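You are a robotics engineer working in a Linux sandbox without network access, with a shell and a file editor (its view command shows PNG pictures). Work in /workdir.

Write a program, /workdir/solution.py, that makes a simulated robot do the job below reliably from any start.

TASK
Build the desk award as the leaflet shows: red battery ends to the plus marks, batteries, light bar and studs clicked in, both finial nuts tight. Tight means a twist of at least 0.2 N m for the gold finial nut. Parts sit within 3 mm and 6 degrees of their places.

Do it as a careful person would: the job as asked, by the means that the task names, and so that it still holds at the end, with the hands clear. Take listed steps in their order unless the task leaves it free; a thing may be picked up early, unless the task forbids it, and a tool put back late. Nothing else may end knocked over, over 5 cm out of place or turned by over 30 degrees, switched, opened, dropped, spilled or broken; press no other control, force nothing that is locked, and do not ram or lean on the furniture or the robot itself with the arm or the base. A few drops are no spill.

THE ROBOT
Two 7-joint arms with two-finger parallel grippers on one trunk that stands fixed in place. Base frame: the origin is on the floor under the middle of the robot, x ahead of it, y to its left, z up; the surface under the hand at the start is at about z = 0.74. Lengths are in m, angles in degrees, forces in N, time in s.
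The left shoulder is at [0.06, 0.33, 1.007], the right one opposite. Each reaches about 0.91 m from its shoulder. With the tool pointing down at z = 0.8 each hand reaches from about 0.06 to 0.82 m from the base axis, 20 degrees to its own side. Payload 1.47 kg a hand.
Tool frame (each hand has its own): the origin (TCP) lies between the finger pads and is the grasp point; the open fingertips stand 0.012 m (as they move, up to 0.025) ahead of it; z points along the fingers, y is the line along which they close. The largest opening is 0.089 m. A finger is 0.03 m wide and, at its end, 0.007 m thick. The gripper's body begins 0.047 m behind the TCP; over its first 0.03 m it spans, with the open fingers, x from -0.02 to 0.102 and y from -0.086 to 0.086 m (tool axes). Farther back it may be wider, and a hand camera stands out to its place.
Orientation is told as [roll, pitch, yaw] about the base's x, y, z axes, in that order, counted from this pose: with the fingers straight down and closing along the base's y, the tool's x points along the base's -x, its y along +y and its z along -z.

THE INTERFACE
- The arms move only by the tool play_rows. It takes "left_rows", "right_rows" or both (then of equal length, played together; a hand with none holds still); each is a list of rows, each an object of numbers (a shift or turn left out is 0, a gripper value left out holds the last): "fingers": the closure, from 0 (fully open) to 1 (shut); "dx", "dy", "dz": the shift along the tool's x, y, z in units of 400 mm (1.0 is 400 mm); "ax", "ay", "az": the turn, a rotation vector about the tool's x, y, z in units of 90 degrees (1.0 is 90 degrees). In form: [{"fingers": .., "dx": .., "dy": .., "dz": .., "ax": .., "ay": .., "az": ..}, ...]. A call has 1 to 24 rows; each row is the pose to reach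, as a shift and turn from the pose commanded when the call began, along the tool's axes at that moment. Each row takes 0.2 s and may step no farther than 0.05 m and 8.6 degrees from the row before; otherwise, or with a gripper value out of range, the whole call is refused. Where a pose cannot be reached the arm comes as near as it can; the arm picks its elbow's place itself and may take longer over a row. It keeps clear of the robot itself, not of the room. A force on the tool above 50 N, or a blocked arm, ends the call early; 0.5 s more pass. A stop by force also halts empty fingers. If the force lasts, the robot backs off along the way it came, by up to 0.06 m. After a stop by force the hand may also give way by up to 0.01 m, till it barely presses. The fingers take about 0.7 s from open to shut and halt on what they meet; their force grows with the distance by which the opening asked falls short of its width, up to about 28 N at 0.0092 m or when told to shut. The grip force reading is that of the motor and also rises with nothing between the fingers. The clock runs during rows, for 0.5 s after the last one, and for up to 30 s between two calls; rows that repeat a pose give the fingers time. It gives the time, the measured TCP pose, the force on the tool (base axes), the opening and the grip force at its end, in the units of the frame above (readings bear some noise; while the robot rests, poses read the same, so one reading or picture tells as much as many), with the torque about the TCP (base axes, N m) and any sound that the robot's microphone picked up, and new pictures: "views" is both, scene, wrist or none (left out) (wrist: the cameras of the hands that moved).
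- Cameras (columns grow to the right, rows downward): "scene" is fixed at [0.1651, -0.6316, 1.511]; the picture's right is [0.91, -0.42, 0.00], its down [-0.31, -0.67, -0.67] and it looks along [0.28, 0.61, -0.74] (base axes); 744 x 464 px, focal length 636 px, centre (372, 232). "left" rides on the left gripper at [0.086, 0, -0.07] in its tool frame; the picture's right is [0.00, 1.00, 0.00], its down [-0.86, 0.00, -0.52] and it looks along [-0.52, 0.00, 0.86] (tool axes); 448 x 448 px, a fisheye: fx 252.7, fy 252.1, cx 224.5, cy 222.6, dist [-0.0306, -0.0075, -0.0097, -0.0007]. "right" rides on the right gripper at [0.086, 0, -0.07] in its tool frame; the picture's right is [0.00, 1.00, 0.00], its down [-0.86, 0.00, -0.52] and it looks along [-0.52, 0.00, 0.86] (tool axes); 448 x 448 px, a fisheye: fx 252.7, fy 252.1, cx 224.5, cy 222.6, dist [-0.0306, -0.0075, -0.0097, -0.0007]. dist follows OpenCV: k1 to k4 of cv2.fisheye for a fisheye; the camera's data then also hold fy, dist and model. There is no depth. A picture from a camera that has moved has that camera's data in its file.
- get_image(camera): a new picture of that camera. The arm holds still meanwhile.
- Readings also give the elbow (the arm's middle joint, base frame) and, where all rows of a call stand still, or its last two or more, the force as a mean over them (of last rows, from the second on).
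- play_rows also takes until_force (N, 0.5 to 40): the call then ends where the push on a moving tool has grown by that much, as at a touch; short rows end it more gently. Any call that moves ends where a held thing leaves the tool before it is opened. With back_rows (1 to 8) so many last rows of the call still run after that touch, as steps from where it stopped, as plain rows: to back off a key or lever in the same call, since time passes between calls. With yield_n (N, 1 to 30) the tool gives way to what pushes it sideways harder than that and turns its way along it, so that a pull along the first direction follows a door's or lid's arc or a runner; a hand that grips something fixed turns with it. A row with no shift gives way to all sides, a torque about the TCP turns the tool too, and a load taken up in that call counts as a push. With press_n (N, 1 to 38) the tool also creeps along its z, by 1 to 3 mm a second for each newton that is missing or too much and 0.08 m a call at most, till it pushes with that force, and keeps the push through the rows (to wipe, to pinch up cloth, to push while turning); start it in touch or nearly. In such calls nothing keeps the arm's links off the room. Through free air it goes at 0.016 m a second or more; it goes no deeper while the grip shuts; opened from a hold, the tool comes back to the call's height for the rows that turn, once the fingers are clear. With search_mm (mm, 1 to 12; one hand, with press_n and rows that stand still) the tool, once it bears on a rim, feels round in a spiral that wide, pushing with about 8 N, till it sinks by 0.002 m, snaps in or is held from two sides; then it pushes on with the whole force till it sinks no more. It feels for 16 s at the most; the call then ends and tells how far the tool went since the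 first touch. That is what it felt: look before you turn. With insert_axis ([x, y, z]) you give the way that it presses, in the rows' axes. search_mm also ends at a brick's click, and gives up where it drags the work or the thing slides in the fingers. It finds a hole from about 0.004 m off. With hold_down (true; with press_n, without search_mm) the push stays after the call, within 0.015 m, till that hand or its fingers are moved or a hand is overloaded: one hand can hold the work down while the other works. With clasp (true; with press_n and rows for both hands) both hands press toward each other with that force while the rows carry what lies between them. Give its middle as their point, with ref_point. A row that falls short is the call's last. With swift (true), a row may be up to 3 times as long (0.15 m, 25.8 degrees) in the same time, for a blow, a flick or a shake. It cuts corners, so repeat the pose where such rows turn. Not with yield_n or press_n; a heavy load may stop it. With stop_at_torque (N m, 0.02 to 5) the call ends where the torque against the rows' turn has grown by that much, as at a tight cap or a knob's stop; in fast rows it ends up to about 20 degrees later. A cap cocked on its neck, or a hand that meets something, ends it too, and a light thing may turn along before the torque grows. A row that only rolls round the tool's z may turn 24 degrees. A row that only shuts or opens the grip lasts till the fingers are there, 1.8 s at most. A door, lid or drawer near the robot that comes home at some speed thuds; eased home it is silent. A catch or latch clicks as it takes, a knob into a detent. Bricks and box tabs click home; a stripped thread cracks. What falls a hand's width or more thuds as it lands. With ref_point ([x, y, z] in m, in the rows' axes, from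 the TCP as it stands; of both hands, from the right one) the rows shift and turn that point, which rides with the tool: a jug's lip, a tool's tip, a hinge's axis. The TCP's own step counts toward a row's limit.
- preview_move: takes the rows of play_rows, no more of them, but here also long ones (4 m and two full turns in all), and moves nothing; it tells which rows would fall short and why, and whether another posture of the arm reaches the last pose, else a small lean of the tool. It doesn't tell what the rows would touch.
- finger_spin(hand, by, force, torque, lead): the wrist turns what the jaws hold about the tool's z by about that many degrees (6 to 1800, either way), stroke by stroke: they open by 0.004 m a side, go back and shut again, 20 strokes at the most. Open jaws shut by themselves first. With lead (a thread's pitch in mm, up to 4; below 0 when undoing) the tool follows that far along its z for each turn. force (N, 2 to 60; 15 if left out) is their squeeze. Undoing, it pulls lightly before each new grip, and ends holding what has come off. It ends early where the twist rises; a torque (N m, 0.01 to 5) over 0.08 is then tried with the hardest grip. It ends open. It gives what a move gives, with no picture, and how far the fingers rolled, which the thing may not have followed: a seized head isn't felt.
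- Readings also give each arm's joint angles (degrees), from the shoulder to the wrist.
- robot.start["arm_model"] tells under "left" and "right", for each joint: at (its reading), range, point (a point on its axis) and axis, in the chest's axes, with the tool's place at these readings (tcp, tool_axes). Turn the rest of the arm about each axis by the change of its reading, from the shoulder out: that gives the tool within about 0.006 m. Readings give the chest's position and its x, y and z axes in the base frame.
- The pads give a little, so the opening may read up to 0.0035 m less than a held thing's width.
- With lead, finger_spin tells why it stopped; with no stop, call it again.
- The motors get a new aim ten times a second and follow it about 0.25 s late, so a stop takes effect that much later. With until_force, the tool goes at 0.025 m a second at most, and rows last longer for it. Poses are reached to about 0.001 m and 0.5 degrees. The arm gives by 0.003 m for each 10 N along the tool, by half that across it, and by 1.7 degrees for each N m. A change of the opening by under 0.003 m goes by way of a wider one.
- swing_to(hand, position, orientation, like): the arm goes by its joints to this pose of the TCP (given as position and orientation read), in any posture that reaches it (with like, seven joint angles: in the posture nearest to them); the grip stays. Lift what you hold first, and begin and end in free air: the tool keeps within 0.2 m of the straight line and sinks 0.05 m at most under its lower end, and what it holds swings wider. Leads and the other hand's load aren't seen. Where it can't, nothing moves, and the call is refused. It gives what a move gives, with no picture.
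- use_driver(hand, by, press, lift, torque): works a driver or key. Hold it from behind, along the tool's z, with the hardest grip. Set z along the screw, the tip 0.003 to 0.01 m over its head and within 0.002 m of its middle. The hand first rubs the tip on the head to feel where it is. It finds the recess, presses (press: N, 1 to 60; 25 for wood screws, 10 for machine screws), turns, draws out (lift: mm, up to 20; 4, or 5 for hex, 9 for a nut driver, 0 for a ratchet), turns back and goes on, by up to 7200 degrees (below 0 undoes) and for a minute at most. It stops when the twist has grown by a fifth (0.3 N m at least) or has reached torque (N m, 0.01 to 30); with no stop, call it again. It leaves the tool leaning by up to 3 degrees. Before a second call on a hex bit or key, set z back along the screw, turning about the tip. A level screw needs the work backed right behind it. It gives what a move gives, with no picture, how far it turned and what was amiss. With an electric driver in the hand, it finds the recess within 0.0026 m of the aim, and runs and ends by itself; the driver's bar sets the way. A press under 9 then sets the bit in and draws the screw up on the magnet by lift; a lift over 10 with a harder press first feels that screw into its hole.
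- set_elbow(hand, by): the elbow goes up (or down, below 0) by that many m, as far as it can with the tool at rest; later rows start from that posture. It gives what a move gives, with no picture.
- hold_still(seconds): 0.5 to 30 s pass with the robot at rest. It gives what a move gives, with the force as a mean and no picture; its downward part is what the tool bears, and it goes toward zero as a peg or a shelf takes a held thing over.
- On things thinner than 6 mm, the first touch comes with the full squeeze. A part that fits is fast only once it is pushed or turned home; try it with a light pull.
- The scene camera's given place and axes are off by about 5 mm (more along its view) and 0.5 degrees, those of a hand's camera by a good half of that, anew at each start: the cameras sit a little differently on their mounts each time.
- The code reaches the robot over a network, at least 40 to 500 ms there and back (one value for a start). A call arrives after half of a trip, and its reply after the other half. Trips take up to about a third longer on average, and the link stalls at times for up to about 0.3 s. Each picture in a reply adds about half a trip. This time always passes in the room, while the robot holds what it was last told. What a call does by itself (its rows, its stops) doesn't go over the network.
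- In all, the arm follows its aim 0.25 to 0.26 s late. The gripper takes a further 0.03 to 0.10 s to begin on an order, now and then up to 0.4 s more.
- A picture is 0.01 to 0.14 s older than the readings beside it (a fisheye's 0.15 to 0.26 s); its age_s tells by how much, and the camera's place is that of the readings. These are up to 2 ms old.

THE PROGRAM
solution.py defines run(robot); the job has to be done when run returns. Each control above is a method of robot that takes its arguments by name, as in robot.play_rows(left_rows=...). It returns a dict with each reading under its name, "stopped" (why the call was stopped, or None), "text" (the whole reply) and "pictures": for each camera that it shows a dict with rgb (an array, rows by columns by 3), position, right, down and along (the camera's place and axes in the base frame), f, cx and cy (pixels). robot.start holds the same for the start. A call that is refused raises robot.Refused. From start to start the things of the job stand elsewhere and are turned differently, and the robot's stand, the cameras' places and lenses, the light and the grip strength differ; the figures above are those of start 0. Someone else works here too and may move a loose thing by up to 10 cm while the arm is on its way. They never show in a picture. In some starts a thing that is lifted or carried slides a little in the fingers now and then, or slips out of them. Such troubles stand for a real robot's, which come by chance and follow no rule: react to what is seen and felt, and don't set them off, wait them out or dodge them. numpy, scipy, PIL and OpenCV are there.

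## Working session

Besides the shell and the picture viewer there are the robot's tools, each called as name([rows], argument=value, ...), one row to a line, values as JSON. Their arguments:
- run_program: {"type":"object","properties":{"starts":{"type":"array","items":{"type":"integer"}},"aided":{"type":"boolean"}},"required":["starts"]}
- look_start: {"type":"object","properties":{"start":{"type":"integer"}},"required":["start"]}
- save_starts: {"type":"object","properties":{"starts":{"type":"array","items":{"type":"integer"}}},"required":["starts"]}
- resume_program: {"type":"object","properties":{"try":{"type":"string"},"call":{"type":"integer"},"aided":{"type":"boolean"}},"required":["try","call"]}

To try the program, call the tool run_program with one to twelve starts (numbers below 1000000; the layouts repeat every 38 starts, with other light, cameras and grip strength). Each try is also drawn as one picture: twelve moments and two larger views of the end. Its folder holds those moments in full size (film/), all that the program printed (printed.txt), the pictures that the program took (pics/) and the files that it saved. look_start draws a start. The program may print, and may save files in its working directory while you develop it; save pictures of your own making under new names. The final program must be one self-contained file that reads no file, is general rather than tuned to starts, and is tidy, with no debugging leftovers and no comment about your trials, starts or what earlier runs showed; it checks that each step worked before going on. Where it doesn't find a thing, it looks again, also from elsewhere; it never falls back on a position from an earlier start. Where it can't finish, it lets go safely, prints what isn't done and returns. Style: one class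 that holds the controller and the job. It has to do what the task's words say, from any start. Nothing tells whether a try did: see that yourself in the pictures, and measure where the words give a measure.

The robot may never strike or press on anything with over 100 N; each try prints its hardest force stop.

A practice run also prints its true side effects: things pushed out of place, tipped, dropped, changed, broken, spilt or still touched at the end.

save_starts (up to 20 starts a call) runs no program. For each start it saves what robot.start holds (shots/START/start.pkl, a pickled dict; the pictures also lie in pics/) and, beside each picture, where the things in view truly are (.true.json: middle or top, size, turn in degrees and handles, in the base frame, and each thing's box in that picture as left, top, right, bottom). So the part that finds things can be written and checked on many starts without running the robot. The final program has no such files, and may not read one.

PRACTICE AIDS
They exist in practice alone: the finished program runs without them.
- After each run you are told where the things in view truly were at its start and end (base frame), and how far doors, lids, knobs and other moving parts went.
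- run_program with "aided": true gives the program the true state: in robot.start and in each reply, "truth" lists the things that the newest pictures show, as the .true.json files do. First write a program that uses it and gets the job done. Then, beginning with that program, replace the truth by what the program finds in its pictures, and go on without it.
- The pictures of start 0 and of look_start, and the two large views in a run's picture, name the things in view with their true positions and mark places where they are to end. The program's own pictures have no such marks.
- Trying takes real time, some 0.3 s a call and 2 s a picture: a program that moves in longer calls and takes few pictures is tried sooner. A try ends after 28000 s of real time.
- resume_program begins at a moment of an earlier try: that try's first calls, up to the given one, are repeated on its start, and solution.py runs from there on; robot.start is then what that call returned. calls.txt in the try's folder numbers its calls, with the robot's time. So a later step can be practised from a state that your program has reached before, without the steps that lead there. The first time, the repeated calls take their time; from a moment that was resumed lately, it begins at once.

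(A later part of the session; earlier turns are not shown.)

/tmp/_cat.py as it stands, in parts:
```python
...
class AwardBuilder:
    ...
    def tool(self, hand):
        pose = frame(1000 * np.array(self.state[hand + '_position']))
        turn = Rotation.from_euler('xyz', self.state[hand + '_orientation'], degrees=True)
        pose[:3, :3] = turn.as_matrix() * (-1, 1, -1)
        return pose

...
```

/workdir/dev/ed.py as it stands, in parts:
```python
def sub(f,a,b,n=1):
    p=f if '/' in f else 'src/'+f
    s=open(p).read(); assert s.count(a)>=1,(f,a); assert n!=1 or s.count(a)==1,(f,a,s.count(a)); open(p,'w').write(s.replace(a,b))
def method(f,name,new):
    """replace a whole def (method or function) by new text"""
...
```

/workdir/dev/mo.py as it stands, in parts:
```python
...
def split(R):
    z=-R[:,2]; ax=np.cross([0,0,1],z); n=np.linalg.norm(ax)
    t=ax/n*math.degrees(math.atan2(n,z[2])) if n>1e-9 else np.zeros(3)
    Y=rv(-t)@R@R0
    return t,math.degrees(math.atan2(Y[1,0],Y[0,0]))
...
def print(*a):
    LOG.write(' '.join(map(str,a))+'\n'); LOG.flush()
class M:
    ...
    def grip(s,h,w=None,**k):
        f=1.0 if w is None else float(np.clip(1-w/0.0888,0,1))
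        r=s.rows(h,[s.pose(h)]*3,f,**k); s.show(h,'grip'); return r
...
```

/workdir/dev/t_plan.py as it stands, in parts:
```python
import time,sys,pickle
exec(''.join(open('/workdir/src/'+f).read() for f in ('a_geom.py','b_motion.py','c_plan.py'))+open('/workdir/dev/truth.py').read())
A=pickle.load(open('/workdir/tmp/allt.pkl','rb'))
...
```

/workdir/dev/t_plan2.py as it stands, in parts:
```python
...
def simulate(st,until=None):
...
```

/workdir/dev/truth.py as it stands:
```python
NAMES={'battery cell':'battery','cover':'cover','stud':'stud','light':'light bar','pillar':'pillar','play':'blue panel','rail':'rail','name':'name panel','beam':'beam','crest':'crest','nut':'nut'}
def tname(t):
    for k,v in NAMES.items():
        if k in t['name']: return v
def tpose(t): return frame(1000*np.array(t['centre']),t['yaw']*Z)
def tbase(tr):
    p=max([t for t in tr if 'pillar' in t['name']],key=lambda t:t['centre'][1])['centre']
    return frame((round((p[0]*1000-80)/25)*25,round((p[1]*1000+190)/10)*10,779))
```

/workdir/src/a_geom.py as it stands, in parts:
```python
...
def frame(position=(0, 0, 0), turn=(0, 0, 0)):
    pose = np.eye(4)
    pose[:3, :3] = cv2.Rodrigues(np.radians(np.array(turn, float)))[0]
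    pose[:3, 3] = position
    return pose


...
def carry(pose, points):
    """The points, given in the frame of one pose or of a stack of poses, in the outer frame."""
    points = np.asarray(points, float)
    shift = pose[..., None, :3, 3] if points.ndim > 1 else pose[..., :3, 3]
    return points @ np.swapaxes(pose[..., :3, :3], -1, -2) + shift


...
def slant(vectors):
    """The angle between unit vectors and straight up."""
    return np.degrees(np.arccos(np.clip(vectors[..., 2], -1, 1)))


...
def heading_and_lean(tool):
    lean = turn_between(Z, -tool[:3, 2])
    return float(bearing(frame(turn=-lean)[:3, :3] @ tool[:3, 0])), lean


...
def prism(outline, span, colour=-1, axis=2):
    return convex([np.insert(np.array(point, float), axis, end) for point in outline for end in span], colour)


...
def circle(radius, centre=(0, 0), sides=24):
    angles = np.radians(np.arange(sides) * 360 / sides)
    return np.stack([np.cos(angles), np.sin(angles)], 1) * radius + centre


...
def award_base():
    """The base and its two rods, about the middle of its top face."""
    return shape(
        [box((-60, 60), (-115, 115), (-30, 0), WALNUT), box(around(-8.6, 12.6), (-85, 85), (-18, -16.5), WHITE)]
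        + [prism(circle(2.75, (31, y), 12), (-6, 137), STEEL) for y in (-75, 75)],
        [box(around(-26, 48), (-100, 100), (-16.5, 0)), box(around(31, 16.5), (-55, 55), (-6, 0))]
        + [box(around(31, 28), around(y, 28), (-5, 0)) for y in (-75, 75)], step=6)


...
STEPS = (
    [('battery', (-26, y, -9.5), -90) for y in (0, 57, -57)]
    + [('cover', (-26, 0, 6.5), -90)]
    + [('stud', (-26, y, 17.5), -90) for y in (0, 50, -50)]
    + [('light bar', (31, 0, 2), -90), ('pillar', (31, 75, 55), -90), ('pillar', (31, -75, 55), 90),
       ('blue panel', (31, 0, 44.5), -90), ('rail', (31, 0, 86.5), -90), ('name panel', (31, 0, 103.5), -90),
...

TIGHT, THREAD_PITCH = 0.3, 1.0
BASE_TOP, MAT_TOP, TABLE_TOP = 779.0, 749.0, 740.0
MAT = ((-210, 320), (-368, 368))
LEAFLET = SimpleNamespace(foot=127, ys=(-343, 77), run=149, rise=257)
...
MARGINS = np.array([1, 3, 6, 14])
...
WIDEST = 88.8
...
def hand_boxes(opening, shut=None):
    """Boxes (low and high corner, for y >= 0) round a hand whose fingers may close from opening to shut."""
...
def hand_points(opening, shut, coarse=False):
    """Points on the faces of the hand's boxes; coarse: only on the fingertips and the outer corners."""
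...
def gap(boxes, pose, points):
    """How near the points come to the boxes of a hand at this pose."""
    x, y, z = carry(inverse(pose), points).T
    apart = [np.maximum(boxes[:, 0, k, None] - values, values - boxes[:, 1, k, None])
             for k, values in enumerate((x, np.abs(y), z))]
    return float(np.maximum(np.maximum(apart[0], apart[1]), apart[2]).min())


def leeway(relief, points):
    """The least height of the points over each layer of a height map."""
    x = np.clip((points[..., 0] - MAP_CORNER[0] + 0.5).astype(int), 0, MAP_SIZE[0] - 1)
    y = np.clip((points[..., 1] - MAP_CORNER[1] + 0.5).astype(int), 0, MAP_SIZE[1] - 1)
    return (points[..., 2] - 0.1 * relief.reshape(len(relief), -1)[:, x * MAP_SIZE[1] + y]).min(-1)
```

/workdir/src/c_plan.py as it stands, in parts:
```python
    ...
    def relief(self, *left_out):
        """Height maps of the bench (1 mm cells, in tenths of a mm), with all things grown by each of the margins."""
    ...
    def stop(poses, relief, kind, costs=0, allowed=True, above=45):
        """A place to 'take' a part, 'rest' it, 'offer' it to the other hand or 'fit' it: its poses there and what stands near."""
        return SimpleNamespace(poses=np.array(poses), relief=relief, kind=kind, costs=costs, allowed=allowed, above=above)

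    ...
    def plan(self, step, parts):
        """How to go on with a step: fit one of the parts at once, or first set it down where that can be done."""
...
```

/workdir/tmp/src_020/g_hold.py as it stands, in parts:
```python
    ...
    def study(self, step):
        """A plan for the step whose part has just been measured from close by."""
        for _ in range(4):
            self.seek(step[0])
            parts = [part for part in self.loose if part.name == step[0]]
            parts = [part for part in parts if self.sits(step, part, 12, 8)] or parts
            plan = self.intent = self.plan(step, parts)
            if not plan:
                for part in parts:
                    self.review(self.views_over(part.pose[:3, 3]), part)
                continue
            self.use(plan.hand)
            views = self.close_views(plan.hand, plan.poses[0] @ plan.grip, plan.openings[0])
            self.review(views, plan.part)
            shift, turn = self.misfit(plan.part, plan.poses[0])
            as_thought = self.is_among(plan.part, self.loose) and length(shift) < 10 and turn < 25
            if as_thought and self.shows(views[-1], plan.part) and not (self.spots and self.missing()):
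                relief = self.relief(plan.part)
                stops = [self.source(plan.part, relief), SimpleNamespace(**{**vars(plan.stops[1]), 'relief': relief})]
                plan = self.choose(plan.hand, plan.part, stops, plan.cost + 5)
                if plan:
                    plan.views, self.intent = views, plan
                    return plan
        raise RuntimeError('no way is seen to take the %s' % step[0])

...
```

```bash
cd /workdir && ls runs | tail -14; ls runs/022_start208 | head; grep -n "thud\|STEP\|Setback\|SETBACK" runs/022_start208/log.txt | cut -c1-220 | head -40; cat dev/epi_job.py
```

```text
021_start38
021_start39
022_start190
022_start198
022_start200
022_start202
022_start203
022_start205
022_start206
022_start207
022_start208
022_start210
022_start214
022_start215
calls.txt
film
film.png
log.txt
pics
printed.txt
solution.py
views.pkl
world.pkl
18:STEP battery 0 t102 c37 v16 cpu37
23:  SETBACK stopped in row 7 (right hand): the held thing left the tool; the commanded pose is now the measured one t157 c47 v19
34:STEP battery 57 t218 c77 v29 cpu40
43:STEP battery -57 t259 c99 v36 cpu41
57:STEP cover 0 t352 c147 v45 cpu43
62:  SETBACK stopped in row 10 (left hand): the held thing left the tool; the commanded pose is now the measured one t377 c160 v48
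71:  SETBACK the fingers have not closed on the cover t486 c202 v64
76:  SETBACK the fingers have not closed on the cover t526 c219 v69
97:STEP stud 0 t679 c285 v89 cpu70
107:STEP stud 50 t723 c308 v96 cpu73
113:  SETBACK stopped in row 20 (right hand): the force on the tool passed its limit at 50 N (the readings are from after the stop); the commanded pose is t749 c321 v99
114:   >> 323 stopped in row 16 (right hand): the held thing left the tool thud
115:  SETBACK stopped in row 16 (right hand): the held thing left the tool; the commanded pose is now the measured one t755 c323 v99
135:STEP stud -50 t841 c363 v114 cpu83
181:  SETBACK no way is seen to take the stud t1292 c529 v205
211:  SETBACK no way is seen to take the stud t1571 c621 v267
250:  SETBACK no way is seen to take the stud t1976 c774 v348
287:  SETBACK no way is seen to take the stud t2402 c934 v426
317:  SETBACK no way is seen to take the stud t2760 c1069 v488
356:  SETBACK no way is seen to take the stud t3234 c1246 v569
395:  SETBACK no way is seen to take the stud t3675 c1401 v650
427:  SETBACK no way is seen to take the stud t4000 c1515 v715
457:  SETBACK no way is seen to take the stud t4348 c1642 v777
496:  SETBACK no way is seen to take the stud t4751 c1787 v858
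528:  SETBACK no way is seen to take the stud t5124 c1923 v923
564:  SETBACK no way is seen to take the stud t5508 c2063 v995
def R(x,n=1): return str(np.round(np.array(x,float),n).tolist()).replace(' ','')
class Job(Dev):
    def true(s,name,pos):
        c=[t for t in s.truth or [] if tname(t)==name]
        if c:
            t=min(c,key=lambda t:length(1000*np.array(t['centre'])-pos)); return 1000*np.array(t['centre']),t
        return None,None
    def err(s,p,pose=None,axes=np.eye(3)):
        pose=p.pose if pose is None else pose
        c,t=s.true(p.name,pose[:3,3])
        return '' if t is None else 'err%s ty%d,%d'%(R((pose[:3,3]-c)@axes),t['yaw'],t['tilt'])
    def view_of(s,hand,reply):
        s.truth=reply.get('truth'); v=super().view_of(hand,reply)
        pickle.dump(dict(n=v.number,mount=s.mount,cast=s.cast,base=s.base.pose,loose=[(p.name,p.pose) for p in s.loose],placed=[(p.name,p.pose) for p in s.placed],held={h:p and (p.name,p.grip,p.width) for h,p in s.held.items()}),s.wf); s.wf.flush()
        return v
    def T(s): return 't%d c%d v%d'%(s.state['t'],s.n,s.nv)
    def survey_views(s,h): s.tag='survey'; return super().survey_views(h)
    def base_views(s,h): s.tag='base'; return super().base_views(h)
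    def views_over(s,spot): s.tag='over'; log('  over',R(spot,0),s.missing(),s.T()); return super().views_over(spot)
    def close_views(s,*a): s.tag='close'; return super().close_views(*a)
    def gather(s,views):
        n=len(s.loose); super().gather(views)
        for p in s.loose[n:]: log('  found',p.name,R(p.pose[:3,3],0),'y%d t%d s%.2f f%.2f'%(bearing(p.pose[:3,0]),slant(p.pose[:3,2]),p.share,p.fit))
        if s.missing(): log('  MISSING',s.missing())
    def search(s,name,views,old=None,decoy=None):
        f=super().search(name,views,old,decoy)
        if old: log('  re',name,*(('d'+R((f.pose-old.pose)[:3,3]),'y%d t%d s%.2f f%.2f'%(bearing(f.pose[:3,0]),slant(f.pose[:3,2]),f.share,f.fit),s.err(f)) if f else ('LOST',R(old.pose[:3,3],0))),'v%d'%s.nv)
        return f
    def carry_out(s,step): log('STEP',step[0],step[1][1],s.T(),'cpu%d'%time.process_time()); return super().carry_out(step)
    def pick(s,p):
        s.tag='pick'
        log('  plan',p.hand,p.stops[1].kind.replace('rest','relay'),'%.1f'%p.cost,R(p.poses[0][:3,3],0),'>',R(p.poses[1][:3,3],0),'lean',R([slant(-(q@p.grip)[:3,2]) for q in p.poses],0),'head',R([heading_and_lean(q@p.grip)[0] for q in p.poses],0),'grip',R(p.grip[:3,3],0),p.openings)
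        super().pick(p); log('  held w%.1f'%s.opening(p.hand),R((p.part.grip-inverse(p.grip))[:3,3]),s.T())
    def hand_over(s,o):
        s.tag='pass'; t=super().hand_over(o)
        log('  passed w%.1f'%s.opening(t.hand),R((t.part.grip-inverse(t.grip))[:3,3]),'>',R(t.poses[1][:3,3],0),'grip',R(t.grip[:3,3],0),s.T()); return t
    def reach_round(s,p):
        try: return super().reach_round(p)
        finally:
            d=carry(inverse(s.tool(p.hand)),(p.poses[0]@p.grip)[:3,3])
            if length(d)>1: log('  reach short',R(d),'F',R(s.state[p.hand+'_wrist_force'],0),'c%d'%s.n)
    def gauge(s,h,v):
        l=s.held[h]; g=l.grip; super().gauge(h,v); A=v.tool[:3,:3]
        log('  gauge',R([*(l.grip-g)[[0,2],3],turn_of(l.grip@inverse(g))[1]]),s.err(l,v.tool@g,A),'v%d'%v.number)
    def hover(s,*a): s.tag='hover'; super().hover(*a); s.tag='in'
    def sink(s,h,pose,*a,**k):
        super().sink(h,pose,*a,**k); s.seat_=pose
        log('  sink',R((s.tool(h)@s.held[h].grip-pose)[:3,3]),'F',R(s.state[h+'_wrist_force'],0),'c%d'%s.n)
    def press(s,h,f,**k):
        r=super().press(h,f,**k)
        log('  press',f,k or '',R((s.tool(h)@s.held[h].grip-s.seat_)[:3,3]) if s.held[h] else R(s.tool(h)[:3,3]),'F',R(s.state[h+'_wrist_force'],0),'M',R(s.state[h+'_wrist_torque'][:2],2),'c%d'%s.n); return r
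    def check(s,step,p,views,hh):
        try: super().check(step,p,views,hh)
        finally:
            c,t=s.true(p.name,p.pose[:3,3]); g=s.place_of(step,p)
            log('  check',R((p.pose-g)[:3,3]),R(turn_of(p.pose@inverse(g)),0),'f%.2f s%.2f'%(s.fit_edges(SimpleNamespace(solid=p.solid,pose=p.pose),views,FIRM,(1.5,),instead_of=p),(lambda b,t:b/(t+30))(*s.colours_for(p,views[-1]))),'' if t is None else 'TRUE%s y%d t%d'%(R(c-(s.base.pose@frame(step[1]))[:3,3]),t['yaw'],t['tilt']),'v%d'%s.nv)
    def note(s,step,e): log('  SETBACK',str(e)[:140],s.T())
    def call(s,control,**k):
        r=AwardBuilder.call(s,control,**k); s.n+=1; st=r['stopped'] or ''
        x=[str(r[a]) if a=='heard' else '%s=%s'%(a[:50],str(r[a])[:150]) for a in r if a in('heard','fingers rolled') or control!='set_elbow' and ('out of reach' in a or 'short' in a)]
        if x or st and 'as was asked' not in st: log('   >>',s.n,st.split(';')[0][-70:],*x,*([R(s.tool(k['hand'])[:3,3]),s.state[k['hand']+'_orientation']] if control=='finger_spin' else []))
        return r
def run(robot):
    import gc
    if globals().get('ONLY'): STEPS[:]=[STEPS[k] for k in ONLY]
    b=Job(robot); b.wf=open('world.pkl','wb')
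    if 'RES' in globals():
        f=open('/workdir/runs/%03d_start%d/world.pkl'%RES[:2],'rb')
        for _ in range(RES[2]+1): w=pickle.load(f)
        b.mount,b.cast,b.base.pose=w['mount'],w['cast'],w['base']
        mk=lambda n,p:SimpleNamespace(name=n,solid=b.kit[n].solid,pose=p)
        b.loose=[mk(*x) for x in w['loose']]; b.placed=[mk(*x) for x in w['placed']]
        b.survey=lambda:None; b.heard='snap'
        if 'UPTO' in globals(): STEPS[UPTO:]=[]
    try:
        if 'EXP' in globals(): exec(open('/workdir/dev/exp_%s.py'%EXP).read(),globals()); experiment(b)
        else: b.build()
    except Exception: log(traceback.format_exc()); raise
    log('END',len(b.placed),b.T(),'cpu%d'%time.process_time())
```

```bash
cd /workdir && sed -n 95,140p runs/022_start208/log.txt | cut -c1-230; cat src/e_see.py src/f_find.py
```

```text
  sink [1.4,-0.2,0.8] F [-1.0,-0.0,0.0] c281
  check [0.1,-0.7,-0.4] [-0.0,1.0,-0.0] f0.75 s0.99 TRUE[1.0,0.0,-0.4] y-90 t0 v89
STEP stud 0 t679 c285 v89 cpu70
  re stud d[0.1,0.1,-0.0] y95 t0 s0.65 f0.87 err[-0.9,-0.2,0.6] ty-120,0 v91
  MISSING ['name panel']
  plan right fit 1.9 [402.0,-264.0,755.0] > [398.0,-20.0,796.0] lean [0.0,0.0] head [-66.0,36.0] grip [0.0,0.0,23.0] [42, 33]
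  held w23.9 [-0.4,0.0,-0.3] t700 c295 v92
  gauge [-0.3,-0.3,0.1] err[-0.1,0.3,-0.4] ty-18,0 v92
   >> 301  7 (right hand): the force on the tool changed by as much as was asked snap
  sink [0.0,0.0,0.9] F [-0.0,-1.0,1.0] c301
  press 10  [0.9,0.6,0.7] F [-3.0,-4.0,11.0] M [-0.01,0.03] c302
  check [0.2,0.2,0.6] [0.0,-0.0,0.0] f0.89 s0.91 TRUE[1.0,1.0,0.6] y-18 t0 v96
STEP stud 50 t723 c308 v96 cpu73
  re stud d[-0.0,-0.2,-0.0] y33 t0 s0.78 f0.85 err[-1.2,-0.4,0.6] ty105,0 v98
  MISSING ['name panel']
  plan right fit 5.6 [198.0,-153.0,746.0] > [398.0,30.0,796.0] lean [15.0,15.0] head [15.0,108.0] grip [0.0,5.0,23.0] [42, 33]
  held w24.0 [-0.3,0.0,-0.5] t743 c318 v99
   >> 321 e tool passed its limit at 50 N (the readings are from after the stop)
  SETBACK stopped in row 20 (right hand): the force on the tool passed its limit at 50 N (the readings are from after the stop); the commanded pose is t749 c321 v99
   >> 323 stopped in row 16 (right hand): the held thing left the tool thud
  SETBACK stopped in row 16 (right hand): the held thing left the tool; the commanded pose is now the measured one t755 c323 v99
  over [227.0,-117.0,848.0] ['stud', 'name panel'] t760 c326 v99
  found stud [175.0,-223.0,753.0] y-76 t63 s0.54 f0.52
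  MISSING ['name panel']
  re stud d[-1.7,17.9,0.5] y-156 t67 s0.18 f0.19 err[-26.2,12.8,8.6] ty153,0 v104
  MISSING ['stud', 'name panel']
  over [175.0,-223.0,753.0] ['stud', 'name panel'] t784 c335 v104
  MISSING ['stud', 'name panel']
  re stud d[0.6,-0.1,-0.0] y-63 t0 s0.77 f0.85 err[-0.7,-0.3,0.6] ty153,0 v109
  MISSING ['stud', 'name panel']
  plan right fit 6.5 [198.0,-218.0,746.0] > [398.0,30.0,796.0] lean [15.0,15.0] head [8.0,-18.0] grip [-2.0,5.0,23.0] [42, 33]
  held w24.0 [0.1,0.0,-0.6] t818 c351 v110
  gauge [-0.0,1.3,0.8] err[-1.4,-0.0,-0.1] ty132,1 v110
  sink [0.4,-0.1,14.9] F [-1.0,-0.0,0.0] c355
  press 10  [-0.6,0.7,1.7] F [-5.0,0.0,3.0] M [0.08,-0.6] c356
   >> 357 row 7 (right hand): it sank and bears again, or is held from two sides snap
  press 10 {'search_mm': 3} [-0.9,0.5,-1.3] F [-1.0,-1.0,1.0] M [-0.03,-0.17] c357
  sink [-0.9,0.5,-1.2] F [0.0,3.0,-0.0] c358
  press 10  [-0.0,1.5,-1.4] F [-1.0,-1.0,8.0] M [0.01,-0.07] c359
  check [0.9,0.0,0.3] [-0.0,-0.0,1.0] f0.81 s0.80 TRUE[2.0,0.0,0.6] y133 t0 v114
STEP stud -50 t841 c363 v114 cpu83
  found name panel [372.0,217.0,752.0] y104 t90 s0.90 f0.76
  MISSING ['stud']
  MISSING ['stud']
  over [254.0,-20.0,749.0] ['stud'] t884 c378 v124
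  MISSING ['stud']

    # ------------------------------------------------------------ measuring

    def aim(self, views):
        for view in views:
            view.pose = view.nominal @ frame(*self.mount[view.hand].reshape(2, 3))

    def scenery(self, left_out=None):
        if self.base.pose is None:
            return []
        fixed = [SimpleNamespace(name='fixture', solid=solid, pose=self.base.pose) for solid in (self.tray, self.leaflet)]
        return [thing for thing in [self.base] + fixed + self.placed + self.loose if thing is not left_out]

    @staticmethod
    def is_among(part, parts):
        return any(part is other for other in parts)

    def clues(self, views, solid, itself=None):
        """For each picture: its colour odds for a solid, less what other things account for, and how far off those are."""
        clues, own = [], list(set(solid.colours) - {STEEL})
        for view in views:
            if view.odds is None:
                view.odds = colour_odds(view, self.cast[view.hand])
            odds, depth = view.odds.copy(), np.full(view.odds.shape[1], FAR, np.uint16)
            odds[own] = np.maximum(odds[own], odds[own + [WHITE] * (GOLD in own)].max(0).clip(None, 0))
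            kept = covered(view, itself)[0] if itself else []
            unclaimed = odds[:, kept]
            for thing in self.scenery(itself):
                key = id(thing.solid), thing.pose.tobytes()
                if key not in view.masks:
                    view.masks[key] = covered(view, thing)
                pixels, distances = view.masks[key]
                depth[pixels] = np.minimum(depth[pixels], distances)
                passes_for_gold = thing.name == 'pillar' or thing.name == 'cover' and not self.is_among(thing, self.placed)
                for colour in set(own) & {*thing.solid.colours, *[GOLD] * passes_for_gold}:
                    odds[colour, pixels] = odds[colour, pixels].clip(None, 0)
            odds[:, kept] = unclaimed
            clues.append((view, odds, depth))
        return clues

    def fit_edges(self, thing, views, spread, reaches=(4, 3, 2, 1.5, 1.5), axes=np.eye(3), prior=None,
                  instead_of=None, mounts=False):
        """Moves a thing till its edges lie on those in the pictures, and returns the share of them that do.

        The spread tells how far it is likely to be off along and about the axes; with mounts, the cameras' seats are fitted too.
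        """
        prior, others = thing.pose if prior is None else prior, self.scenery(instead_of or thing)
        thing.fit = thing.support = 0
        stiffness = np.diag(np.array([*spread, *[2, 2, 4, 0.2, 0.2, 0.2] * 2] if mounts else spread, float) ** -2)
        for number, reach in enumerate(reaches):
            if number % 2 == 0:
                shown = [visible_edges(view, thing, others) for view in views]
            rows, misses, weights = [], [], []
            for view, edges in zip(views, shown):
                if len(edges) > 4:
                    points, slope, miss, weight = edge_matches(view, thing, edges, reach)
                    levers = [np.hstack([slope @ turn, np.radians(np.cross(points - pivot, slope)) @ turn])
                              for turn, pivot in ((axes, thing.pose[:3, 3]), (view.pose[:3, :3], view.pose[:3, 3]))]
                    rows.append(np.hstack([levers[0]] + [-levers[1] * (hand == view.hand) for hand in HANDS if mounts]))
                    misses.append(miss)
                    weights.append(weight)
            if not rows:
                return 0.0
            rows, misses, weights = np.vstack(rows), np.hstack(misses), np.hstack(weights)
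            pull = [(prior - thing.pose)[:3, 3] @ axes, turn_of(prior @ inverse(thing.pose)) @ axes]
            pull += [-self.mount[hand] for hand in HANDS if mounts]
            step = robust_step(rows, misses, weights / 8, 0.2 + reach / 4, stiffness, np.hstack(pull))
            thing.pose = moved(frame(thing.pose[:3, 3], axes @ step[3:6]) @ moved(thing.pose, -thing.pose[:3, 3]), axes @ step[:3])
            if mounts:
                self.mount = {hand: self.mount[hand] + change for hand, change in zip(HANDS, step[6:].reshape(2, 6))}
                self.aim(views)
        found = weights * (np.abs(misses - rows @ step) < 0.9)
        thing.fit, thing.support = found.mean(), np.sum(found - 0.45)
        return thing.fit

    # ------------------------------------------------------------ finding things

    def climb(self, poses, merit, jolt, spreads):
        """Betters the best of the poses by ever smaller random jolts and returns the winner with its merit."""
        merits = merit(poses, 50)
        order = np.argsort(-merits)[:300]
        cells = np.column_stack([poses[order, :2, 3] / 30, np.abs(poses[order, 2, :3]) * 0.8, poses[order, :2, 0] * 1.4]).round()
        poses = poses[order[np.sort(np.unique(cells, axis=0, return_index=True)[1])]]
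        for number, spread in enumerate(spreads):
            lines = poses[:max(1, round(14 * 0.68 ** number))]
            brood = np.repeat(lines[:, None], 40 if number < 3 else 60, 1)
            brood[:, 1:] = jolt(brood[:, 1:].reshape(-1, 4, 4), spread).reshape(len(lines), -1, 4, 4)
            merits = merit(brood.reshape(-1, 4, 4), 60 + 25 * number).reshape(len(lines), -1)
            poses = brood[range(len(lines)), merits.argmax(1)][np.argsort(-merits.max(1))]
        return poses[0], merits.max()

    def jolted(self, poses, solid, spread, freedom):
        """The poses, shifted and turned at random along some of the free axes, their points moving by about the spread."""
        noise = self.random.normal(0, spread, (len(poses), 6)) * (self.random.random((len(poses), 6)) < freedom)
        axes = poses[:, :3, :3]
        levers = np.sqrt(np.sum(np.diff(solid.bounds, axis=0) ** 2 * (1 - axes ** 2), -1) / 8)
        jolted = moved(poses, noise[:, :3])
        jolted[:, :3, :3] = Rotation.from_rotvec(noise[:, 3:] / levers).as_matrix() @ axes
        return jolted

    def resting_height(self, solid, poses):
        """The height of the middle at which the solid, posed so, touches mat, table or base."""
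        points = carry(poses, np.vstack([solid.corners, solid.edge[::len(solid.edge) // 50]]))
        return poses[..., 2, 3] + (self.ground(points) - points[..., 2]).max(-1)

    def guesses(self, solid, clues, count, near):
        """Random resting poses of a solid that put it on pixels of its main colour."""
        colour = np.bincount(solid.colours).argmax()
        eyes, lines = [], []
        for view, odds, _ in clues:
            patches = np.uint8(odds[colour] > 50).reshape(len(view.rgb), -1)
            pixels = np.argwhere(cv2.erode(patches, np.ones((3, 3), np.uint8)))[:, ::-1]
            lines.append(sight_lines(view, pixels[::1 + len(pixels) // 2000]))
            eyes.append(np.tile(view.pose[:3, 3], (len(lines[-1]), 1)))
        eyes, lines = np.vstack(eyes), np.vstack(lines)
        hits = eyes + lines * (MAT_TOP + 15 - eyes[:, 2:]) / lines[:, 2:].clip(None, -0.3)
        useful = np.flatnonzero((lines[:, 2] < -0.3) & near(hits, 60))
        if len(useful) < 20:
            return np.zeros((0, 4, 4))
        _, cells, crowds = np.unique((hits[useful, :2] // 25) @ (1000, 1), return_inverse=True, return_counts=True)
        chances = np.minimum(1, 40 / crowds[cells])
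        drawn = self.random.choice(useful, count, p=chances / chances.sum())
        sides = Rotation.from_rotvec(np.outer([0] * 5 + [90, -90, 180], X).tolist() + [90 * Y, -90 * Y], degrees=True)
        turns = Rotation.from_rotvec(np.outer(self.random.uniform(0, 2 * np.pi, count), Z)) * sides[self.random.integers(0, 10, count)]
        poses = np.tile(np.eye(4), (count, 1, 1))
        poses[:, :3, :3] = turns.as_matrix()
        spots = turns.apply(solid.skin[self.random.choice(np.flatnonzero(solid.colours == colour), count)])
        heights = MAT_TOP - 2 - carry(poses, solid.corners)[..., 2].min(1) + spots[:, 2]
        poses[:, :3, 3] = eyes[drawn] + lines[drawn] * ((heights - eyes[drawn, 2]) / lines[drawn, 2])[:, None] - spots
        poses[:, 2, 3] = self.resting_height(solid, poses)
        return poses

    def search(self, name, views, old=None, decoy=None):
        """The likeliest place of a part in the pictures, anywhere or close to where it was known to be, or None."""
        solid = self.kit[name].solid
        clues = self.clues(views, solid, old)

        def near(points, slack=0):
            x, y = (points[..., k] - self.base.pose[k, 3] for k in (0, 1))
            on_bench = (x > -265) & (x < 300) & (y > -580) & (y < 460)
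            if decoy:
                return on_bench & (length(points - decoy.pose[:3, 3]) > 50)
            if old:
                return on_bench & (length((points - old.pose[:3, 3])[..., :2]) < 12 + solid.bounds[1, 0] + slack)
            return on_bench

        def merit(poses, points):
            lying = np.abs(poses[:, 2, :3]).argmax(1)
            lift = poses[:, 2, 3] - self.ground(poses[:, :3, 3]) - np.diff(solid.bounds, axis=0)[0, lying] / 2
            likely = np.exp(-0.015 * lift.clip(0)) * np.interp(poses[:, 2, 2], (-1, 0, 0.7), (0.8, 0.95, 1))
            backed, _, filled = np.sum(backing(solid, poses, clues, points), 1)
            return backed / np.sqrt(filled + 50) * np.where(backed > 0, likely, 1) - 1e3 * ~near(poses[:, :3, 3])

        def jolt(poses, spread):
            lift = (poses[:, 2, 3] - self.resting_height(solid, poses)) * self.random.integers(0, 2, len(poses))
            poses = self.jolted(poses, solid, spread, (0.7, 0.7, 0, 0.3, 0.3, 0.6))
            lift += self.random.normal(0, spread, len(poses)) * (self.random.random(len(poses)) < 0.15)
            poses[:, 2, 3] = self.resting_height(solid, poses) + lift.clip(0)
            return poses

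        starts, poses = [old.pose] if old else [], self.guesses(solid, clues, 1500 if old else 4000, near)
        if len(poses):
            starts.append(self.climb(poses, merit, jolt, (7, 5, 4, 3, 2.5, 2, 1.5, 1.2, 1, 0.7))[0])
            starts += self.tumbled(name, starts[-1], merit)
        trials = [trial for start in starts for trial in self.variants(name, start, views, old)]
        if not trials:
            return None
        poses = np.array([trial.pose for trial in trials])
        backed, _, filled = backing(solid, poses, clues, 600)
        scores = 200 * backed.sum(0) / np.sqrt((filled.sum(0) + 10) * (filled.sum(0).max() + 10)) + 10 * poses[:, 2, 2]
        scores[0] += 22 * bool(old)
        best = np.argmax(scores + [trial.support for trial in trials])
        find = self.right_way_up(trials[best], views, old)
        find.merit, find.share = merit(poses[best, None], 400)[0], np.sort(backed[:, best] / (filled[:, best] + 10))[-2:].mean()
        return find

    def tumbled(self, name, pose, merit):
        """The likeliest other ways in which a part that looks much the same from all sides may lie at this spot."""
        kind, poses = self.kit[name], []
        for tumble in kind.tumbles:
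            trials = moved(np.tile(tumble, (40, 1, 1)), carry(pose, kind.solid.skin).mean(0) - carry(tumble, kind.solid.skin).mean(0))
            trials[:, :2, 3] += self.random.normal(0, 1.5, (40, 2))
            trials[:, 2, 3] = self.resting_height(kind.solid, trials)
            merits = merit(trials, 200)
            poses.append((merits.max(), trials[merits.argmax()]))
        return [pose for _, pose in sorted(poses, key=lambda pair: -pair[0])[:5]]

    def right_way_up(self, find, views, old):
        """Tells by its marks which way up a part lies; failing those it stands upright or has tipped off the mat's front edge."""
        kind, start = self.kit[find.name], find.pose
        if kind.flips:
            find.pose = max((start @ flip for flip in kind.flips),
                            key=lambda pose: self.marking(kind, pose, views) + 0.4 * pose[2, 2] ** 3 - 0.2 * pose[0, 2])
            if find.pose[:3, 2] @ start[:3, 2] < 0.9:
                self.fit_edges(find, views, find.spread, (2, 1.5), instead_of=old)
        return find

    def marking(self, kind, pose, views):
        """Positive where a picture shows a part's marks as this pose has them, negative where all that face them don't."""
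        verdicts = []
        for view, face in itertools.product(views, kind.marks):
            eye, points = view.pose[:3, 3], carry(pose, face.points.reshape(-1, 3)).reshape(face.points.shape)
            pixels = project(view, points)
            seen = in_picture(view, pixels).all(0) & ~hidden([own_hand(view)], points[0], eye)
            if unit(eye - pose[:3, 3]) @ pose[:3, :3] @ face.normal > 0.3 and seen.mean() > 0.5:
                blue = np.log(sample(view.smooth, pixels[:, seen])[..., 2] + 12)
                verdicts.append(face.weight * np.clip(np.median(blue[1:].min(0) - blue[0]) / face.contrast - 1, -1, 1))
        return max(verdicts, default=0)

    def variants(self, name, pose, views, old):
        """Fits of a part's edges from near a pose, set level if that fits as well, in each way that fills the same room."""
        def fitted(start, spread, reaches):
            trial = SimpleNamespace(name=name, solid=solid, pose=start, spread=spread)
            self.fit_edges(trial, views, spread, reaches, instead_of=old)
            return trial

        solid = self.kit[name].solid
        views = [view for view in views if length(project(view, pose[:3, 3]) - view.centre) < 280]
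        best = fitted(pose, (3, 3, 2, 6, 6, 6), (3, 2.5, 2, 1.5))
        level = self.settled(best, best.pose)
        corners = carry(level, solid.corners)
        apart = np.abs(corners - carry(best.pose, solid.corners))[:, 2].max()
        if apart < 10:
            flat = fitted(level, (3, 3, 0.15, 0.1, 0.1, 5), (4, 3, 2, 1.5))
            steady = corners[:, 2].min() < self.ground(level[:3, 3]) + 1
            if flat.fit > best.fit - steady * (0.3 if apart < 4 else 0.1):
                best = flat
        return [fitted(best.pose @ guise, best.spread, (2, 1.5)) for guise in self.kit[name].guises]

    def missing(self):
        """The kinds of part of which fewer are known than the award needs."""
        known = [part.name for part in self.loose + self.placed + [load for load in self.held.values() if load]]
        return [name for name in self.kit if known.count(name) < sum(step[0] == name for step in STEPS)]

    def gather(self, views):
        """Searches the pictures for the missing parts; where two claim the same spot, the better backed one gets it."""
        finds, second_looks = {}, [False, True]
        while True:
            finds.update({name: self.search(name, views) for name in self.missing() if name not in finds})
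            coloured = [find for find in finds.values() if find and find.share > 0.4]
            sound = [find for find in coloured if find.fit > 0.45]
            if sound:
                best = finds.pop(max(sound, key=lambda find: find.merit * find.fit).name)
                self.loose.append(best)
                room = carry(best.pose, best.solid.edge[::3])
                finds = {name: find for name, find in finds.items()
                         if not find or length(room[:, None] - carry(find.pose, find.solid.edge[::9])).min() > 12}
            elif coloured and second_looks:
                elsewhere = second_looks.pop(0)
                finds.update({find.name: self.search(find.name, views, decoy=find if elsewhere else None) for find in coloured})
            else:
                return

    def forget(self, part, spot=None):
        """Takes a part off the map; a spot tells where to look for it again."""
        self.loose = [other for other in self.loose if other is not part]
        self.spots += [] if spot is None else [spot.copy()]

    def review(self, views, wanted=None):
        """Measures the wanted part, and any that the pictures contradict, anew, and looks for missing ones."""
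        for part in sorted(self.loose, key=lambda part: part is not wanted):
            if part is not wanted:
                offsets = [length(project(view, part.pose[:3, 3]) - view.centre) for view in views]
                backed, told = self.colours_for(part, views[np.argmin(offsets)]) if min(offsets) < 200 else (0, 0)
                if told < 150 or backed > 0:
                    continue
            find = self.search(part.name, views, part)
            if find and find.share > -0.1 and find.fit > 0.3 and find.share + find.fit > 0.65:
                part.pose = find.pose
            else:
                self.forget(part, part.pose[:3, 3])
        self.gather(views)

    def colours_for(self, part, view):
        """The pixels of a picture that speak for a part less those against it, and all that tell anything."""
        return backing(part.solid, part.pose[None], self.clues([view], part.solid, part), 400)[:2, 0, 0]

    def shows(self, view, part):
        """Whether a picture's edges and colours bear out that a part is where it is thought to be."""
        backed, told = self.colours_for(part, view)
        trial = SimpleNamespace(solid=part.solid, pose=part.pose)
        return self.fit_edges(trial, [view], FIRM, (3, 2, 1.5), instead_of=part) + 0.25 * backed / (told + 30) > 0.5

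    def find_base(self, views):
        solid = self.base.solid
        clues = self.clues(views, solid)
        poses = np.array([frame((x, y, BASE_TOP)) for x in range(330, 700, 12) for y in range(-220, 260, 12)])
        self.base.pose = self.climb(
            poses, lambda poses, points: backing(solid, poses, clues, 2 * points)[0].sum(0),
            lambda poses, spread: self.jolted(poses, solid, spread, (1, 1, 0, 0, 0, 0.3)), (6, 4, 3, 2, 1.5, 1))[0]
        return self.fit_edges(self.base, views, (10, 10, 0.1, 0.01, 0.01, 2), (6, 5, 4, 3, 2, 1.5), mounts=True)
```

```bash
cd /workdir && cp -r src tmp/src_022 && cat dev/ed.py && cat dev/t_plan2.py dev/par.sh dev/ld.py && grep -n "crowding" src/*.py dev/*.py
```

```text
def sub(f,a,b,n=1):
    p=f if '/' in f else 'src/'+f
    s=open(p).read(); assert s.count(a)>=1,(f,a); assert n!=1 or s.count(a)==1,(f,a,s.count(a)); open(p,'w').write(s.replace(a,b))
def method(f,name,new):
    """replace a whole def (method or function) by new text"""
    import re
    p=f if '/' in f else 'src/'+f
    s=open(p).read(); m=re.search(r'^( *)(@staticmethod\n *)?def %s\('%name,s,re.M); assert m,(f,name)
    ind=len(m.group(1)); rest=s[m.end():]
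    e=re.search(r'\n\n+(?= {0,%d}\S)'%ind,rest)
    end=m.end()+e.start()+1 if e else len(s)
    open(p,'w').write(s[:m.start()]+new.lstrip('\n').rstrip()+'\n'+s[end:] if new.strip() else s[:m.start()]+s[end:].lstrip('\n'))
exec(open('/workdir/dev/ld.py').read())
def setup(st):
    b=builder(); b.base.pose=CAL[st][0].copy(); b.blame={}
    b.loose=[SimpleNamespace(name=n,solid=b.kit[n].solid,pose=p) for n,p in pickle.load(open('/workdir/tmp/fine%d.pkl'%st,'rb'))]; return b
def lean(p): return [int(slant(-(q@p.grip)[:3,2])) for q in p.poses]
def simulate(st,until=None):
    b=setup(st); out=['%d L%d'%(st,st%38)]; t0=time.time()
    for k,step in enumerate(STEPS):
        if k==until: return b
        parts=[p for p in b.loose if p.name==step[0]]
        for _ in range(3):
            p=b.plan(step,parts)
            if not p: out.append('NONE %d %s %s'%(k,step[0],[(q.pose[:3,3].round().astype(int).tolist(),int(slant(q.pose[:3,2]))) for q in parts])); part=parts[0]; break
            part=p.part; kind=p.stops[1].kind
            if kind!='fit' or p.cost>11: out.append('%s %s %s %.0f%s'%(kind,step[0],p.hand[0],p.cost,lean(p)))
            if kind=='fit': break
            if kind=='offer':
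                b.forget(part); p=b.plan_taking(p); b.loose.append(part); out.append('take %s'%(p and '%.0f%s'%(p.cost,lean(p))))
                if not p: break
            part.pose=b.settled(part,p.poses[1])
        b.forget(part); part.pose=b.goal(step); b.placed.append(part)
    if until is None: print(' | '.join(out).replace(', ',','),'%.0fs'%(time.time()-t0),flush=True)
if __name__=='__main__':
    for st in eval(sys.argv[1]): simulate(st)
#!/bin/bash
# par.sh script a b : runs starts a..b-1 on two processes
timeout 560 python $1 "range($2,$3,2)" $4 > /workdir/tmp/o1.txt 2>&1 &
timeout 560 python $1 "range($2+1,$3,2)" $4 > /workdir/tmp/o2.txt 2>&1; wait
cat /workdir/tmp/o1.txt /workdir/tmp/o2.txt | cut -c1-420
import os; os.environ['OMP_NUM_THREADS']=os.environ['OPENBLAS_NUM_THREADS']='1'
import pickle,glob,time,sys
_src=''.join(open(f).read() for f in sorted(glob.glob('/workdir/src/[a-y]_*.py')))
open('/tmp/_cat.py','w').write(_src)
exec(compile(_src,'/tmp/_cat.py','exec')); exec(open('/workdir/dev/truth.py').read())
cv2.setNumThreads(1)
ALLT=pickle.load(open('/workdir/tmp/allt.pkl','rb'))
def rundir(st,run='*'): return sorted(d for d in glob.glob(f'/workdir/runs/{run}_start{st}') if os.path.exists(d+'/views.pkl'))[-1]
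def load(st,run='01[0-2]',want=None):
    if run=='01[0-2]' and st in (38,39,41): run='009'
    f=open(rundir(st,run)+'/views.pkl','rb'); out=[]
    while True:
        try: d=pickle.load(f)
        except Exception: break
        if want and not want(d): continue
        d['rgb']=cv2.imdecode(d['rgb'],1); d['centre']=d['centre']-(0.5 if int(rundir(st,run).split('/')[-1][:3])<=12 else 0); out.append(SimpleNamespace(**d))
    return out
def sheet(ims,cols,path='/workdir/tmp/a.png'):
    ims=list(ims); ims+=[np.zeros_like(ims[0])]*(-len(ims)%cols)
    cv2.imwrite(path,np.vstack([np.hstack(ims[i:i+cols]) for i in range(0,len(ims),cols)])[...,::-1])
def label(im,t): return cv2.putText(np.ascontiguousarray(im),str(t),(3,13),0,.45,(0,255,255))
def prep(b,views):
    for v in views: v.smooth=cv2.GaussianBlur(v.rgb.astype(np.float32),(0,0),0.6); v.odds=None; v.masks={}
    for h in HANDS:
        U=[v for v in views if v.hand==h and v.tag=='survey'][:4]
        if U: b.cast[h]=mat_tint(U)
    b.aim(views); return views
_B=None
def builder():
    global _B
    if _B is None: _B=AwardBuilder(SimpleNamespace(start={}))
    _B.loose,_B.placed=[],[]; _B.mount={h:np.zeros(6) for h in HANDS}; return _B
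def crop(v,centre,half,zoom,things=(),others=(),b=None,gain=1.):
    c=np.clip(project(v,centre),half,447-half).round().astype(int)-half
    im=cv2.resize(np.clip(v.rgb[c[1]:c[1]+2*half,c[0]:c[0]+2*half]*gain,0,255).astype(np.uint8),None,fx=zoom,fy=zoom,interpolation=cv2.INTER_CUBIC)
    for t in things:
        s=visible_edges(v,t,[o for o in others if o is not t])
        for p in (project(v,carry(t.pose,t.solid.edge[s]))-c+.5)*zoom-.5: cv2.circle(im,tuple((p*4).round().astype(int)),4,(255,0,255),-1,shift=2)
    return im
CAL=pickle.load(open('/workdir/tmp/cal.pkl','rb')) if os.path.exists('/workdir/tmp/cal.pkl') else {}
def world(st,want=None):
    """builder with calibrated mounts and true things (index = allt index, light bar last), and the views"""
    b=builder(); V=load(st,want=want); b.base.pose,b.mount=CAL[st][0].copy(),dict(CAL[st][1]); prep(b,V)
    tr=list(ALLT[st%38]); lb=[t for v in V for t in v.truth or [] if 'light bar' in t['name']]
    for t in tr+lb[:1]:
        n=tname(t); p=SimpleNamespace(name=n,solid=b.kit[n].solid,pose=tpose(t),t=t); b.loose.append(p)
        if t['tilt']>80: p.pose=p.pose@frame(turn=90*X)
    return b,V
def closeup(V,i,p):
    return [v for v in V if v.tag=='close %d'%i]
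PAL=np.array([(0,255,0),(255,0,0),(0,80,255),(255,220,0),(255,0,255),(150,70,20),(0,255,255),(0,0,0),(0,0,0)],float)
def oddsim(o):
    return (np.einsum('cyx,ck->yxk',o.clip(0)/100.,PAL)+50*(o[:7]==0).all(0)[...,None]).clip(0,255).astype(np.uint8)
def pickles(path):
    f=open(path,'rb'); out=[]
    while True:
        try: out.append(pickle.load(f))
        except Exception: return out
_RUN={}
def moment(run,st,n):
    """builder in the state it had at view n of a job run, and that view"""
    d='/workdir/runs/%03d_start%d'%(run,st)
    if d not in _RUN: _RUN.clear(); _RUN[d]=pickles(d+'/views.pkl'),pickles(d+'/world.pkl')
    V,W=_RUN[d]; w=W[n]; b=builder(); last=W[-1]
    b.mount,b.cast,b.base.pose=dict(w['mount'] if w['base'] is not None else last['mount']),last['cast'],last['base'].copy() if w['base'] is None else w['base'].copy()
    mk=lambda n,p,**k:SimpleNamespace(name=n,solid=b.kit[n].solid,pose=p,**k)
    b.loose=[mk(*x) for x in w['loose']]; b.placed=[mk(*x,step=s) for x,s in zip(w['placed'],STEPS)]; b.spots=[]; b.blame={}
    v=getview(b,n)
    b.held={h:x and mk(x[0],v.tool@x[1],grip=x[1],width=x[2]) for h,x in w['held'].items()}
    return b,v
def getview(b,n):
    d=dict(list(_RUN.values())[0][0][n]); d['rgb']=cv2.imdecode(d['rgb'],1); v=SimpleNamespace(**d)
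    v.smooth=cv2.GaussianBlur(v.rgb.astype(np.float32),(0,0),0.6); v.odds=None; v.masks={}; b.aim([v]); return v
def oddsview(b,v):
    w=SimpleNamespace(**v.__dict__); w.rgb=oddsim(colour_odds(v,b.cast[v.hand]).reshape(9,448,448)); return w
src/c_plan.py:87:    def crowding(stop, tool, width):
src/c_plan.py:144:                        extra, width = self.crowding(stop, stop.poses[s] @ plan.grip, plan.width)
src/h_fit.py:100:        tool = min(tools, key=lambda tool: self.strain(hand, tool) + self.crowding(stop, tool, 0)[0])
dev/t_dbg.py:11:            print('   ',G.poses[g,:3,3].round(),c0[g].round(1),c1[g].round(1),b.crowding(src,src.poses[cs.argmin()]@G.poses[g],G.widths[g]),b.crowding(rest,rest.poses[cr.argmin()]@G.poses[g],G.widths[g]),round(gap(hand_boxes(G.widths[g]+2),G.poses[g],part.solid.cloud),1))
dev/t_lb6.py:12:        r=[b.crowding(src,src.poses[s]@G.poses[g],G.widths[g]) for s in np.flatnonzero(np.isfinite(c[g]))]
dev/t_tr.py:11:    T=s@pl.grip; print(round(heading_and_lean(T)[0]),b.crowding(seat,T,24),round(float(b.strain('right',T)),1))
dev/t_why.py:14:            print('   ',G.poses[g,:3,3].round(),c0[g].round(1),c1[g].round(1),b.crowding(src,src.poses[cs.argmin()]@G.poses[g],G.widths[g]),b.crowding(rest,rest.poses[cr.argmin()]@G.poses[g],G.widths[g]),round(gap(hand_boxes(G.widths[g]+2),G.poses[g],part.solid.cloud),1))
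```

```bash
cd /workdir && python - <<'E'
exec(open('dev/ed.py').read())
method('c_plan.py','crowding','''
    def crowding(self, stop, tool, width):
        """The cost of the nearest obstacle as the hand comes and goes at a stop, and the opening to use there."""
        rods, best = carry(self.base.pose, RODS), (np.inf, None)
        backs = (0, 20, 45) if stop.kind != 'fit' and slant(-tool[:3, 2]) > 5 else (0,)
        for penalty, spare in ((0, 18), (0.7, 12), (2, 7)) if stop.kind == 'take' else ((0, 9), (0.7, 5)):
            opening, clear = min(round(width + spare), round(WIDEST)), np.ones(3, bool)
            for pose in (tool @ frame(-back * Z) for back in backs if clear[0]):
                clear &= leeway(stop.relief[:3], carry(pose, hand_points(opening, round(width)))) > 0
                clear &= gap(hand_boxes(opening, width), pose, rods) > ROD_RADIUS + MARGINS[:3] - 0.5
            best = min(best, (penalty + (np.inf, 3, 0.8, 0)[clear.sum()], opening), key=lambda option: option[0])
            if best[0] <= penalty + 0.7:
                break
        return best
''')
sub('a_geom.py',"prism(circle(2.75, (31, y), 12)","prism(circle(ROD_RADIUS, (31, y), 12)")
sub('a_geom.py',"TIGHT, THREAD_PITCH = 0.3, 1.0\n","TIGHT, THREAD_PITCH = 0.3, 1.0\nRODS, ROD_RADIUS = np.array([(31, y, z) for y in (-75, 75) for z in range(137, -30, -3)]), 2.75\n")
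sub('g_hold.py',"""            parts = [part for part in self.loose if part.name == step[0]]
""","""            parts = [part for part in self.loose if part.name == step[0]]
            if not parts:
                raise RuntimeError('no %s is to be seen' % step[0])
""")
E
cat > dev/t_lb7.py <<'E'
exec(open('/workdir/dev/t_plan2.py').read().split("if __name__")[0])
for st in eval(sys.argv[1]):
    b=simulate(st,7); step=STEPS[7]
    p=b.plan(step,[q for q in b.loose if q.name=='light bar'])
    T=p.poses[1]@p.grip
    print(st,p.stops[1].kind,p.hand,round(p.cost,1),p.grip[:3,3].round(),p.openings,round(heading_and_lean(T)[0]),'rod gap',(np.array([gap(bx[None],T,carry(b.base.pose,RODS)) for bx in hand_boxes(p.openings[1],15)])-2.75).round(1).tolist(),flush=True)
E
dev/par.sh dev/t_lb7.py 38 46
```

```text
38 fit left 2.7 [18.  0. 27.] [33, 20] -90 rod gap [39.2, 39.2, 36.2, 36.2, 34.2, 30.2, 17.2, 34.2, 12.3, 4.5, 40.5]
40 fit left 4.5 [21.  0. 27.] [33, 20] -90 rod gap [36.2, 36.2, 33.2, 33.2, 31.2, 27.2, 14.2, 37.2, 15.2, 4.5, 40.5]
42 fit left 4.2 [18.  0. 27.] [27, 20] -90 rod gap [39.2, 39.2, 36.2, 36.2, 34.2, 30.2, 17.2, 34.2, 12.3, 4.5, 40.5]
44 fit left 2.8 [18.  0. 27.] [33, 20] -90 rod gap [39.3, 39.3, 36.3, 36.3, 34.3, 30.3, 17.3, 34.3, 12.2, 4.5, 40.5]
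39 fit right 2.7 [18.  0. 27.] [33, 20] 90 rod gap [39.2, 39.2, 36.2, 36.2, 34.2, 30.2, 17.2, 34.2, 12.3, 4.5, 40.5]
41 fit left 2.7 [18.  0. 27.] [33, 20] -90 rod gap [39.2, 39.2, 36.2, 36.2, 34.2, 30.2, 17.2, 34.2, 12.2, 4.5, 40.5]
43 offer left 5.7 [-38.  21.   0.] [34, 25] 0 rod gap [156.4, 156.4, 153.4, 153.4, 151.3, 147.4, 134.4, 201.3, 102.8, 123.8, 146.6]
45 offer right 5.7 [-38.  21.   0.] [34, 25] 0 rod gap [91.3, 97.6, 87.6, 77.8, 75.8, 82.1, 80.2, 125.8, 111.1, 120.1, 160.2]
```

```bash
cd /workdir && time dev/par.sh dev/t_plan2.py 38 76; python dev/t_tr.py | head -14
```

```text
38 L0 | rest battery l 7[0,0] | rest battery r 7[3,14] | rest stud r 0[0,0] 20s
40 L2 3s
42 L4 5s
44 L6 | rest battery l 14[32,14] 13s
46 L8 | rest nut r 7[14,14] 8s
48 L10 | rest battery r 8[24,14] | offer light bar r 6[0,45] | take 3[45,0] | rest nut r 7[10,29] 7s
50 L12 | rest battery r 8[0,0] | rest battery r 6[15,14] | rest name panel l 22[28,29] | offer name panel r 8[0,45] | take 3[45,0] 11s
52 L14 7s
54 L16 | rest battery r 6[0,0] | rest nut r 9[14,14] 8s
56 L18 | offer beam r 14[17,45] | take 3[45,0] | offer beam r 7[0,45] | take 3[45,0] 6s
58 L20 | rest battery r 7[17,0] 7s
60 L22 | rest battery r 6[0,0] | rest battery r 11[9,14] 12s
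62 L24 | rest name panel l 15[45,45] 8s
64 L26 4s
66 L28 | rest stud r 12[9,40] | offer light bar l 6[0,45] | take 3[45,0] 7s
68 L30 | rest stud r 14[13,41] | rest nut r 7[15,14] | rest nut r 5[7,7] 10s
70 L32 | rest battery r 6[7,7] | rest battery r 10[7,7] | rest nut r 4[0,0] | rest nut r 6[14,14] 13s
72 L34 | rest battery r 5[0,0] 12s
74 L36 7s
39 L1 | rest battery r 10[20,7] 7s
41 L3 | rest battery r 7[15,14] 6s
43 L5 | offer light bar l 6[0,45] | take 3[45,0] | rest nut r 5[0,0] 7s
45 L7 | rest battery r 8[0,0] | offer light bar r 6[0,45] | take 3[45,0] 10s
47 L9 6s
49 L11 | rest battery r 11[23,0] | rest light bar r 14[11,7] 9s
51 L13 | rest stud r 11[15,14] 7s
53 L15 | rest battery r 13[15,14] 9s
55 L17 | rest battery r 5[6,0] | rest rail l 5[0,0] 11s
57 L19 | rest battery r 7[7,7] | rest stud r 15[41,13] | rest nut r 4[0,0] 10s
59 L21 6s
61 L23 | offer rail l 6[0,45] | take 3[45,0] 5s
63 L25 | rest nut r 8[15,14] 8s
65 L27 4s
67 L29 5s
69 L31 | rest nut r 5[14,14] 7s
71 L33 | rest battery r 9[17,0] 10s
73 L35 5s
75 L37 | rest battery r 6[0,0] | rest stud r 15[11,45] | rest nut l 6[14,14] | rest nut r 9[22,29] 13s
5.798489204959768 [42, 33] [(-11.851705858853418, array([ 3.07901299, 14.68117379,  0.        ])), (153.0185031439768, array([ -6.8043698 , -13.36687678,   0.        ]))]
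9 (inf, None) 0.1
81 (inf, None) 0.1
153 (3, 33) 0.3
-135 (3, 33) inf
-63 (inf, None) 0.3
real	2m51.265s
user	3m52.961s
sys	0m3.612s
Traceback (most recent call last):
  File "/workdir/dev/t_tr.py", line 20, in <module>
    b.travel('right',moved(S,(b.entry(step)+14)*Z)@pl.grip)
                           ^
NameError: name 'S' is not defined. Did you mean: 's'?
```

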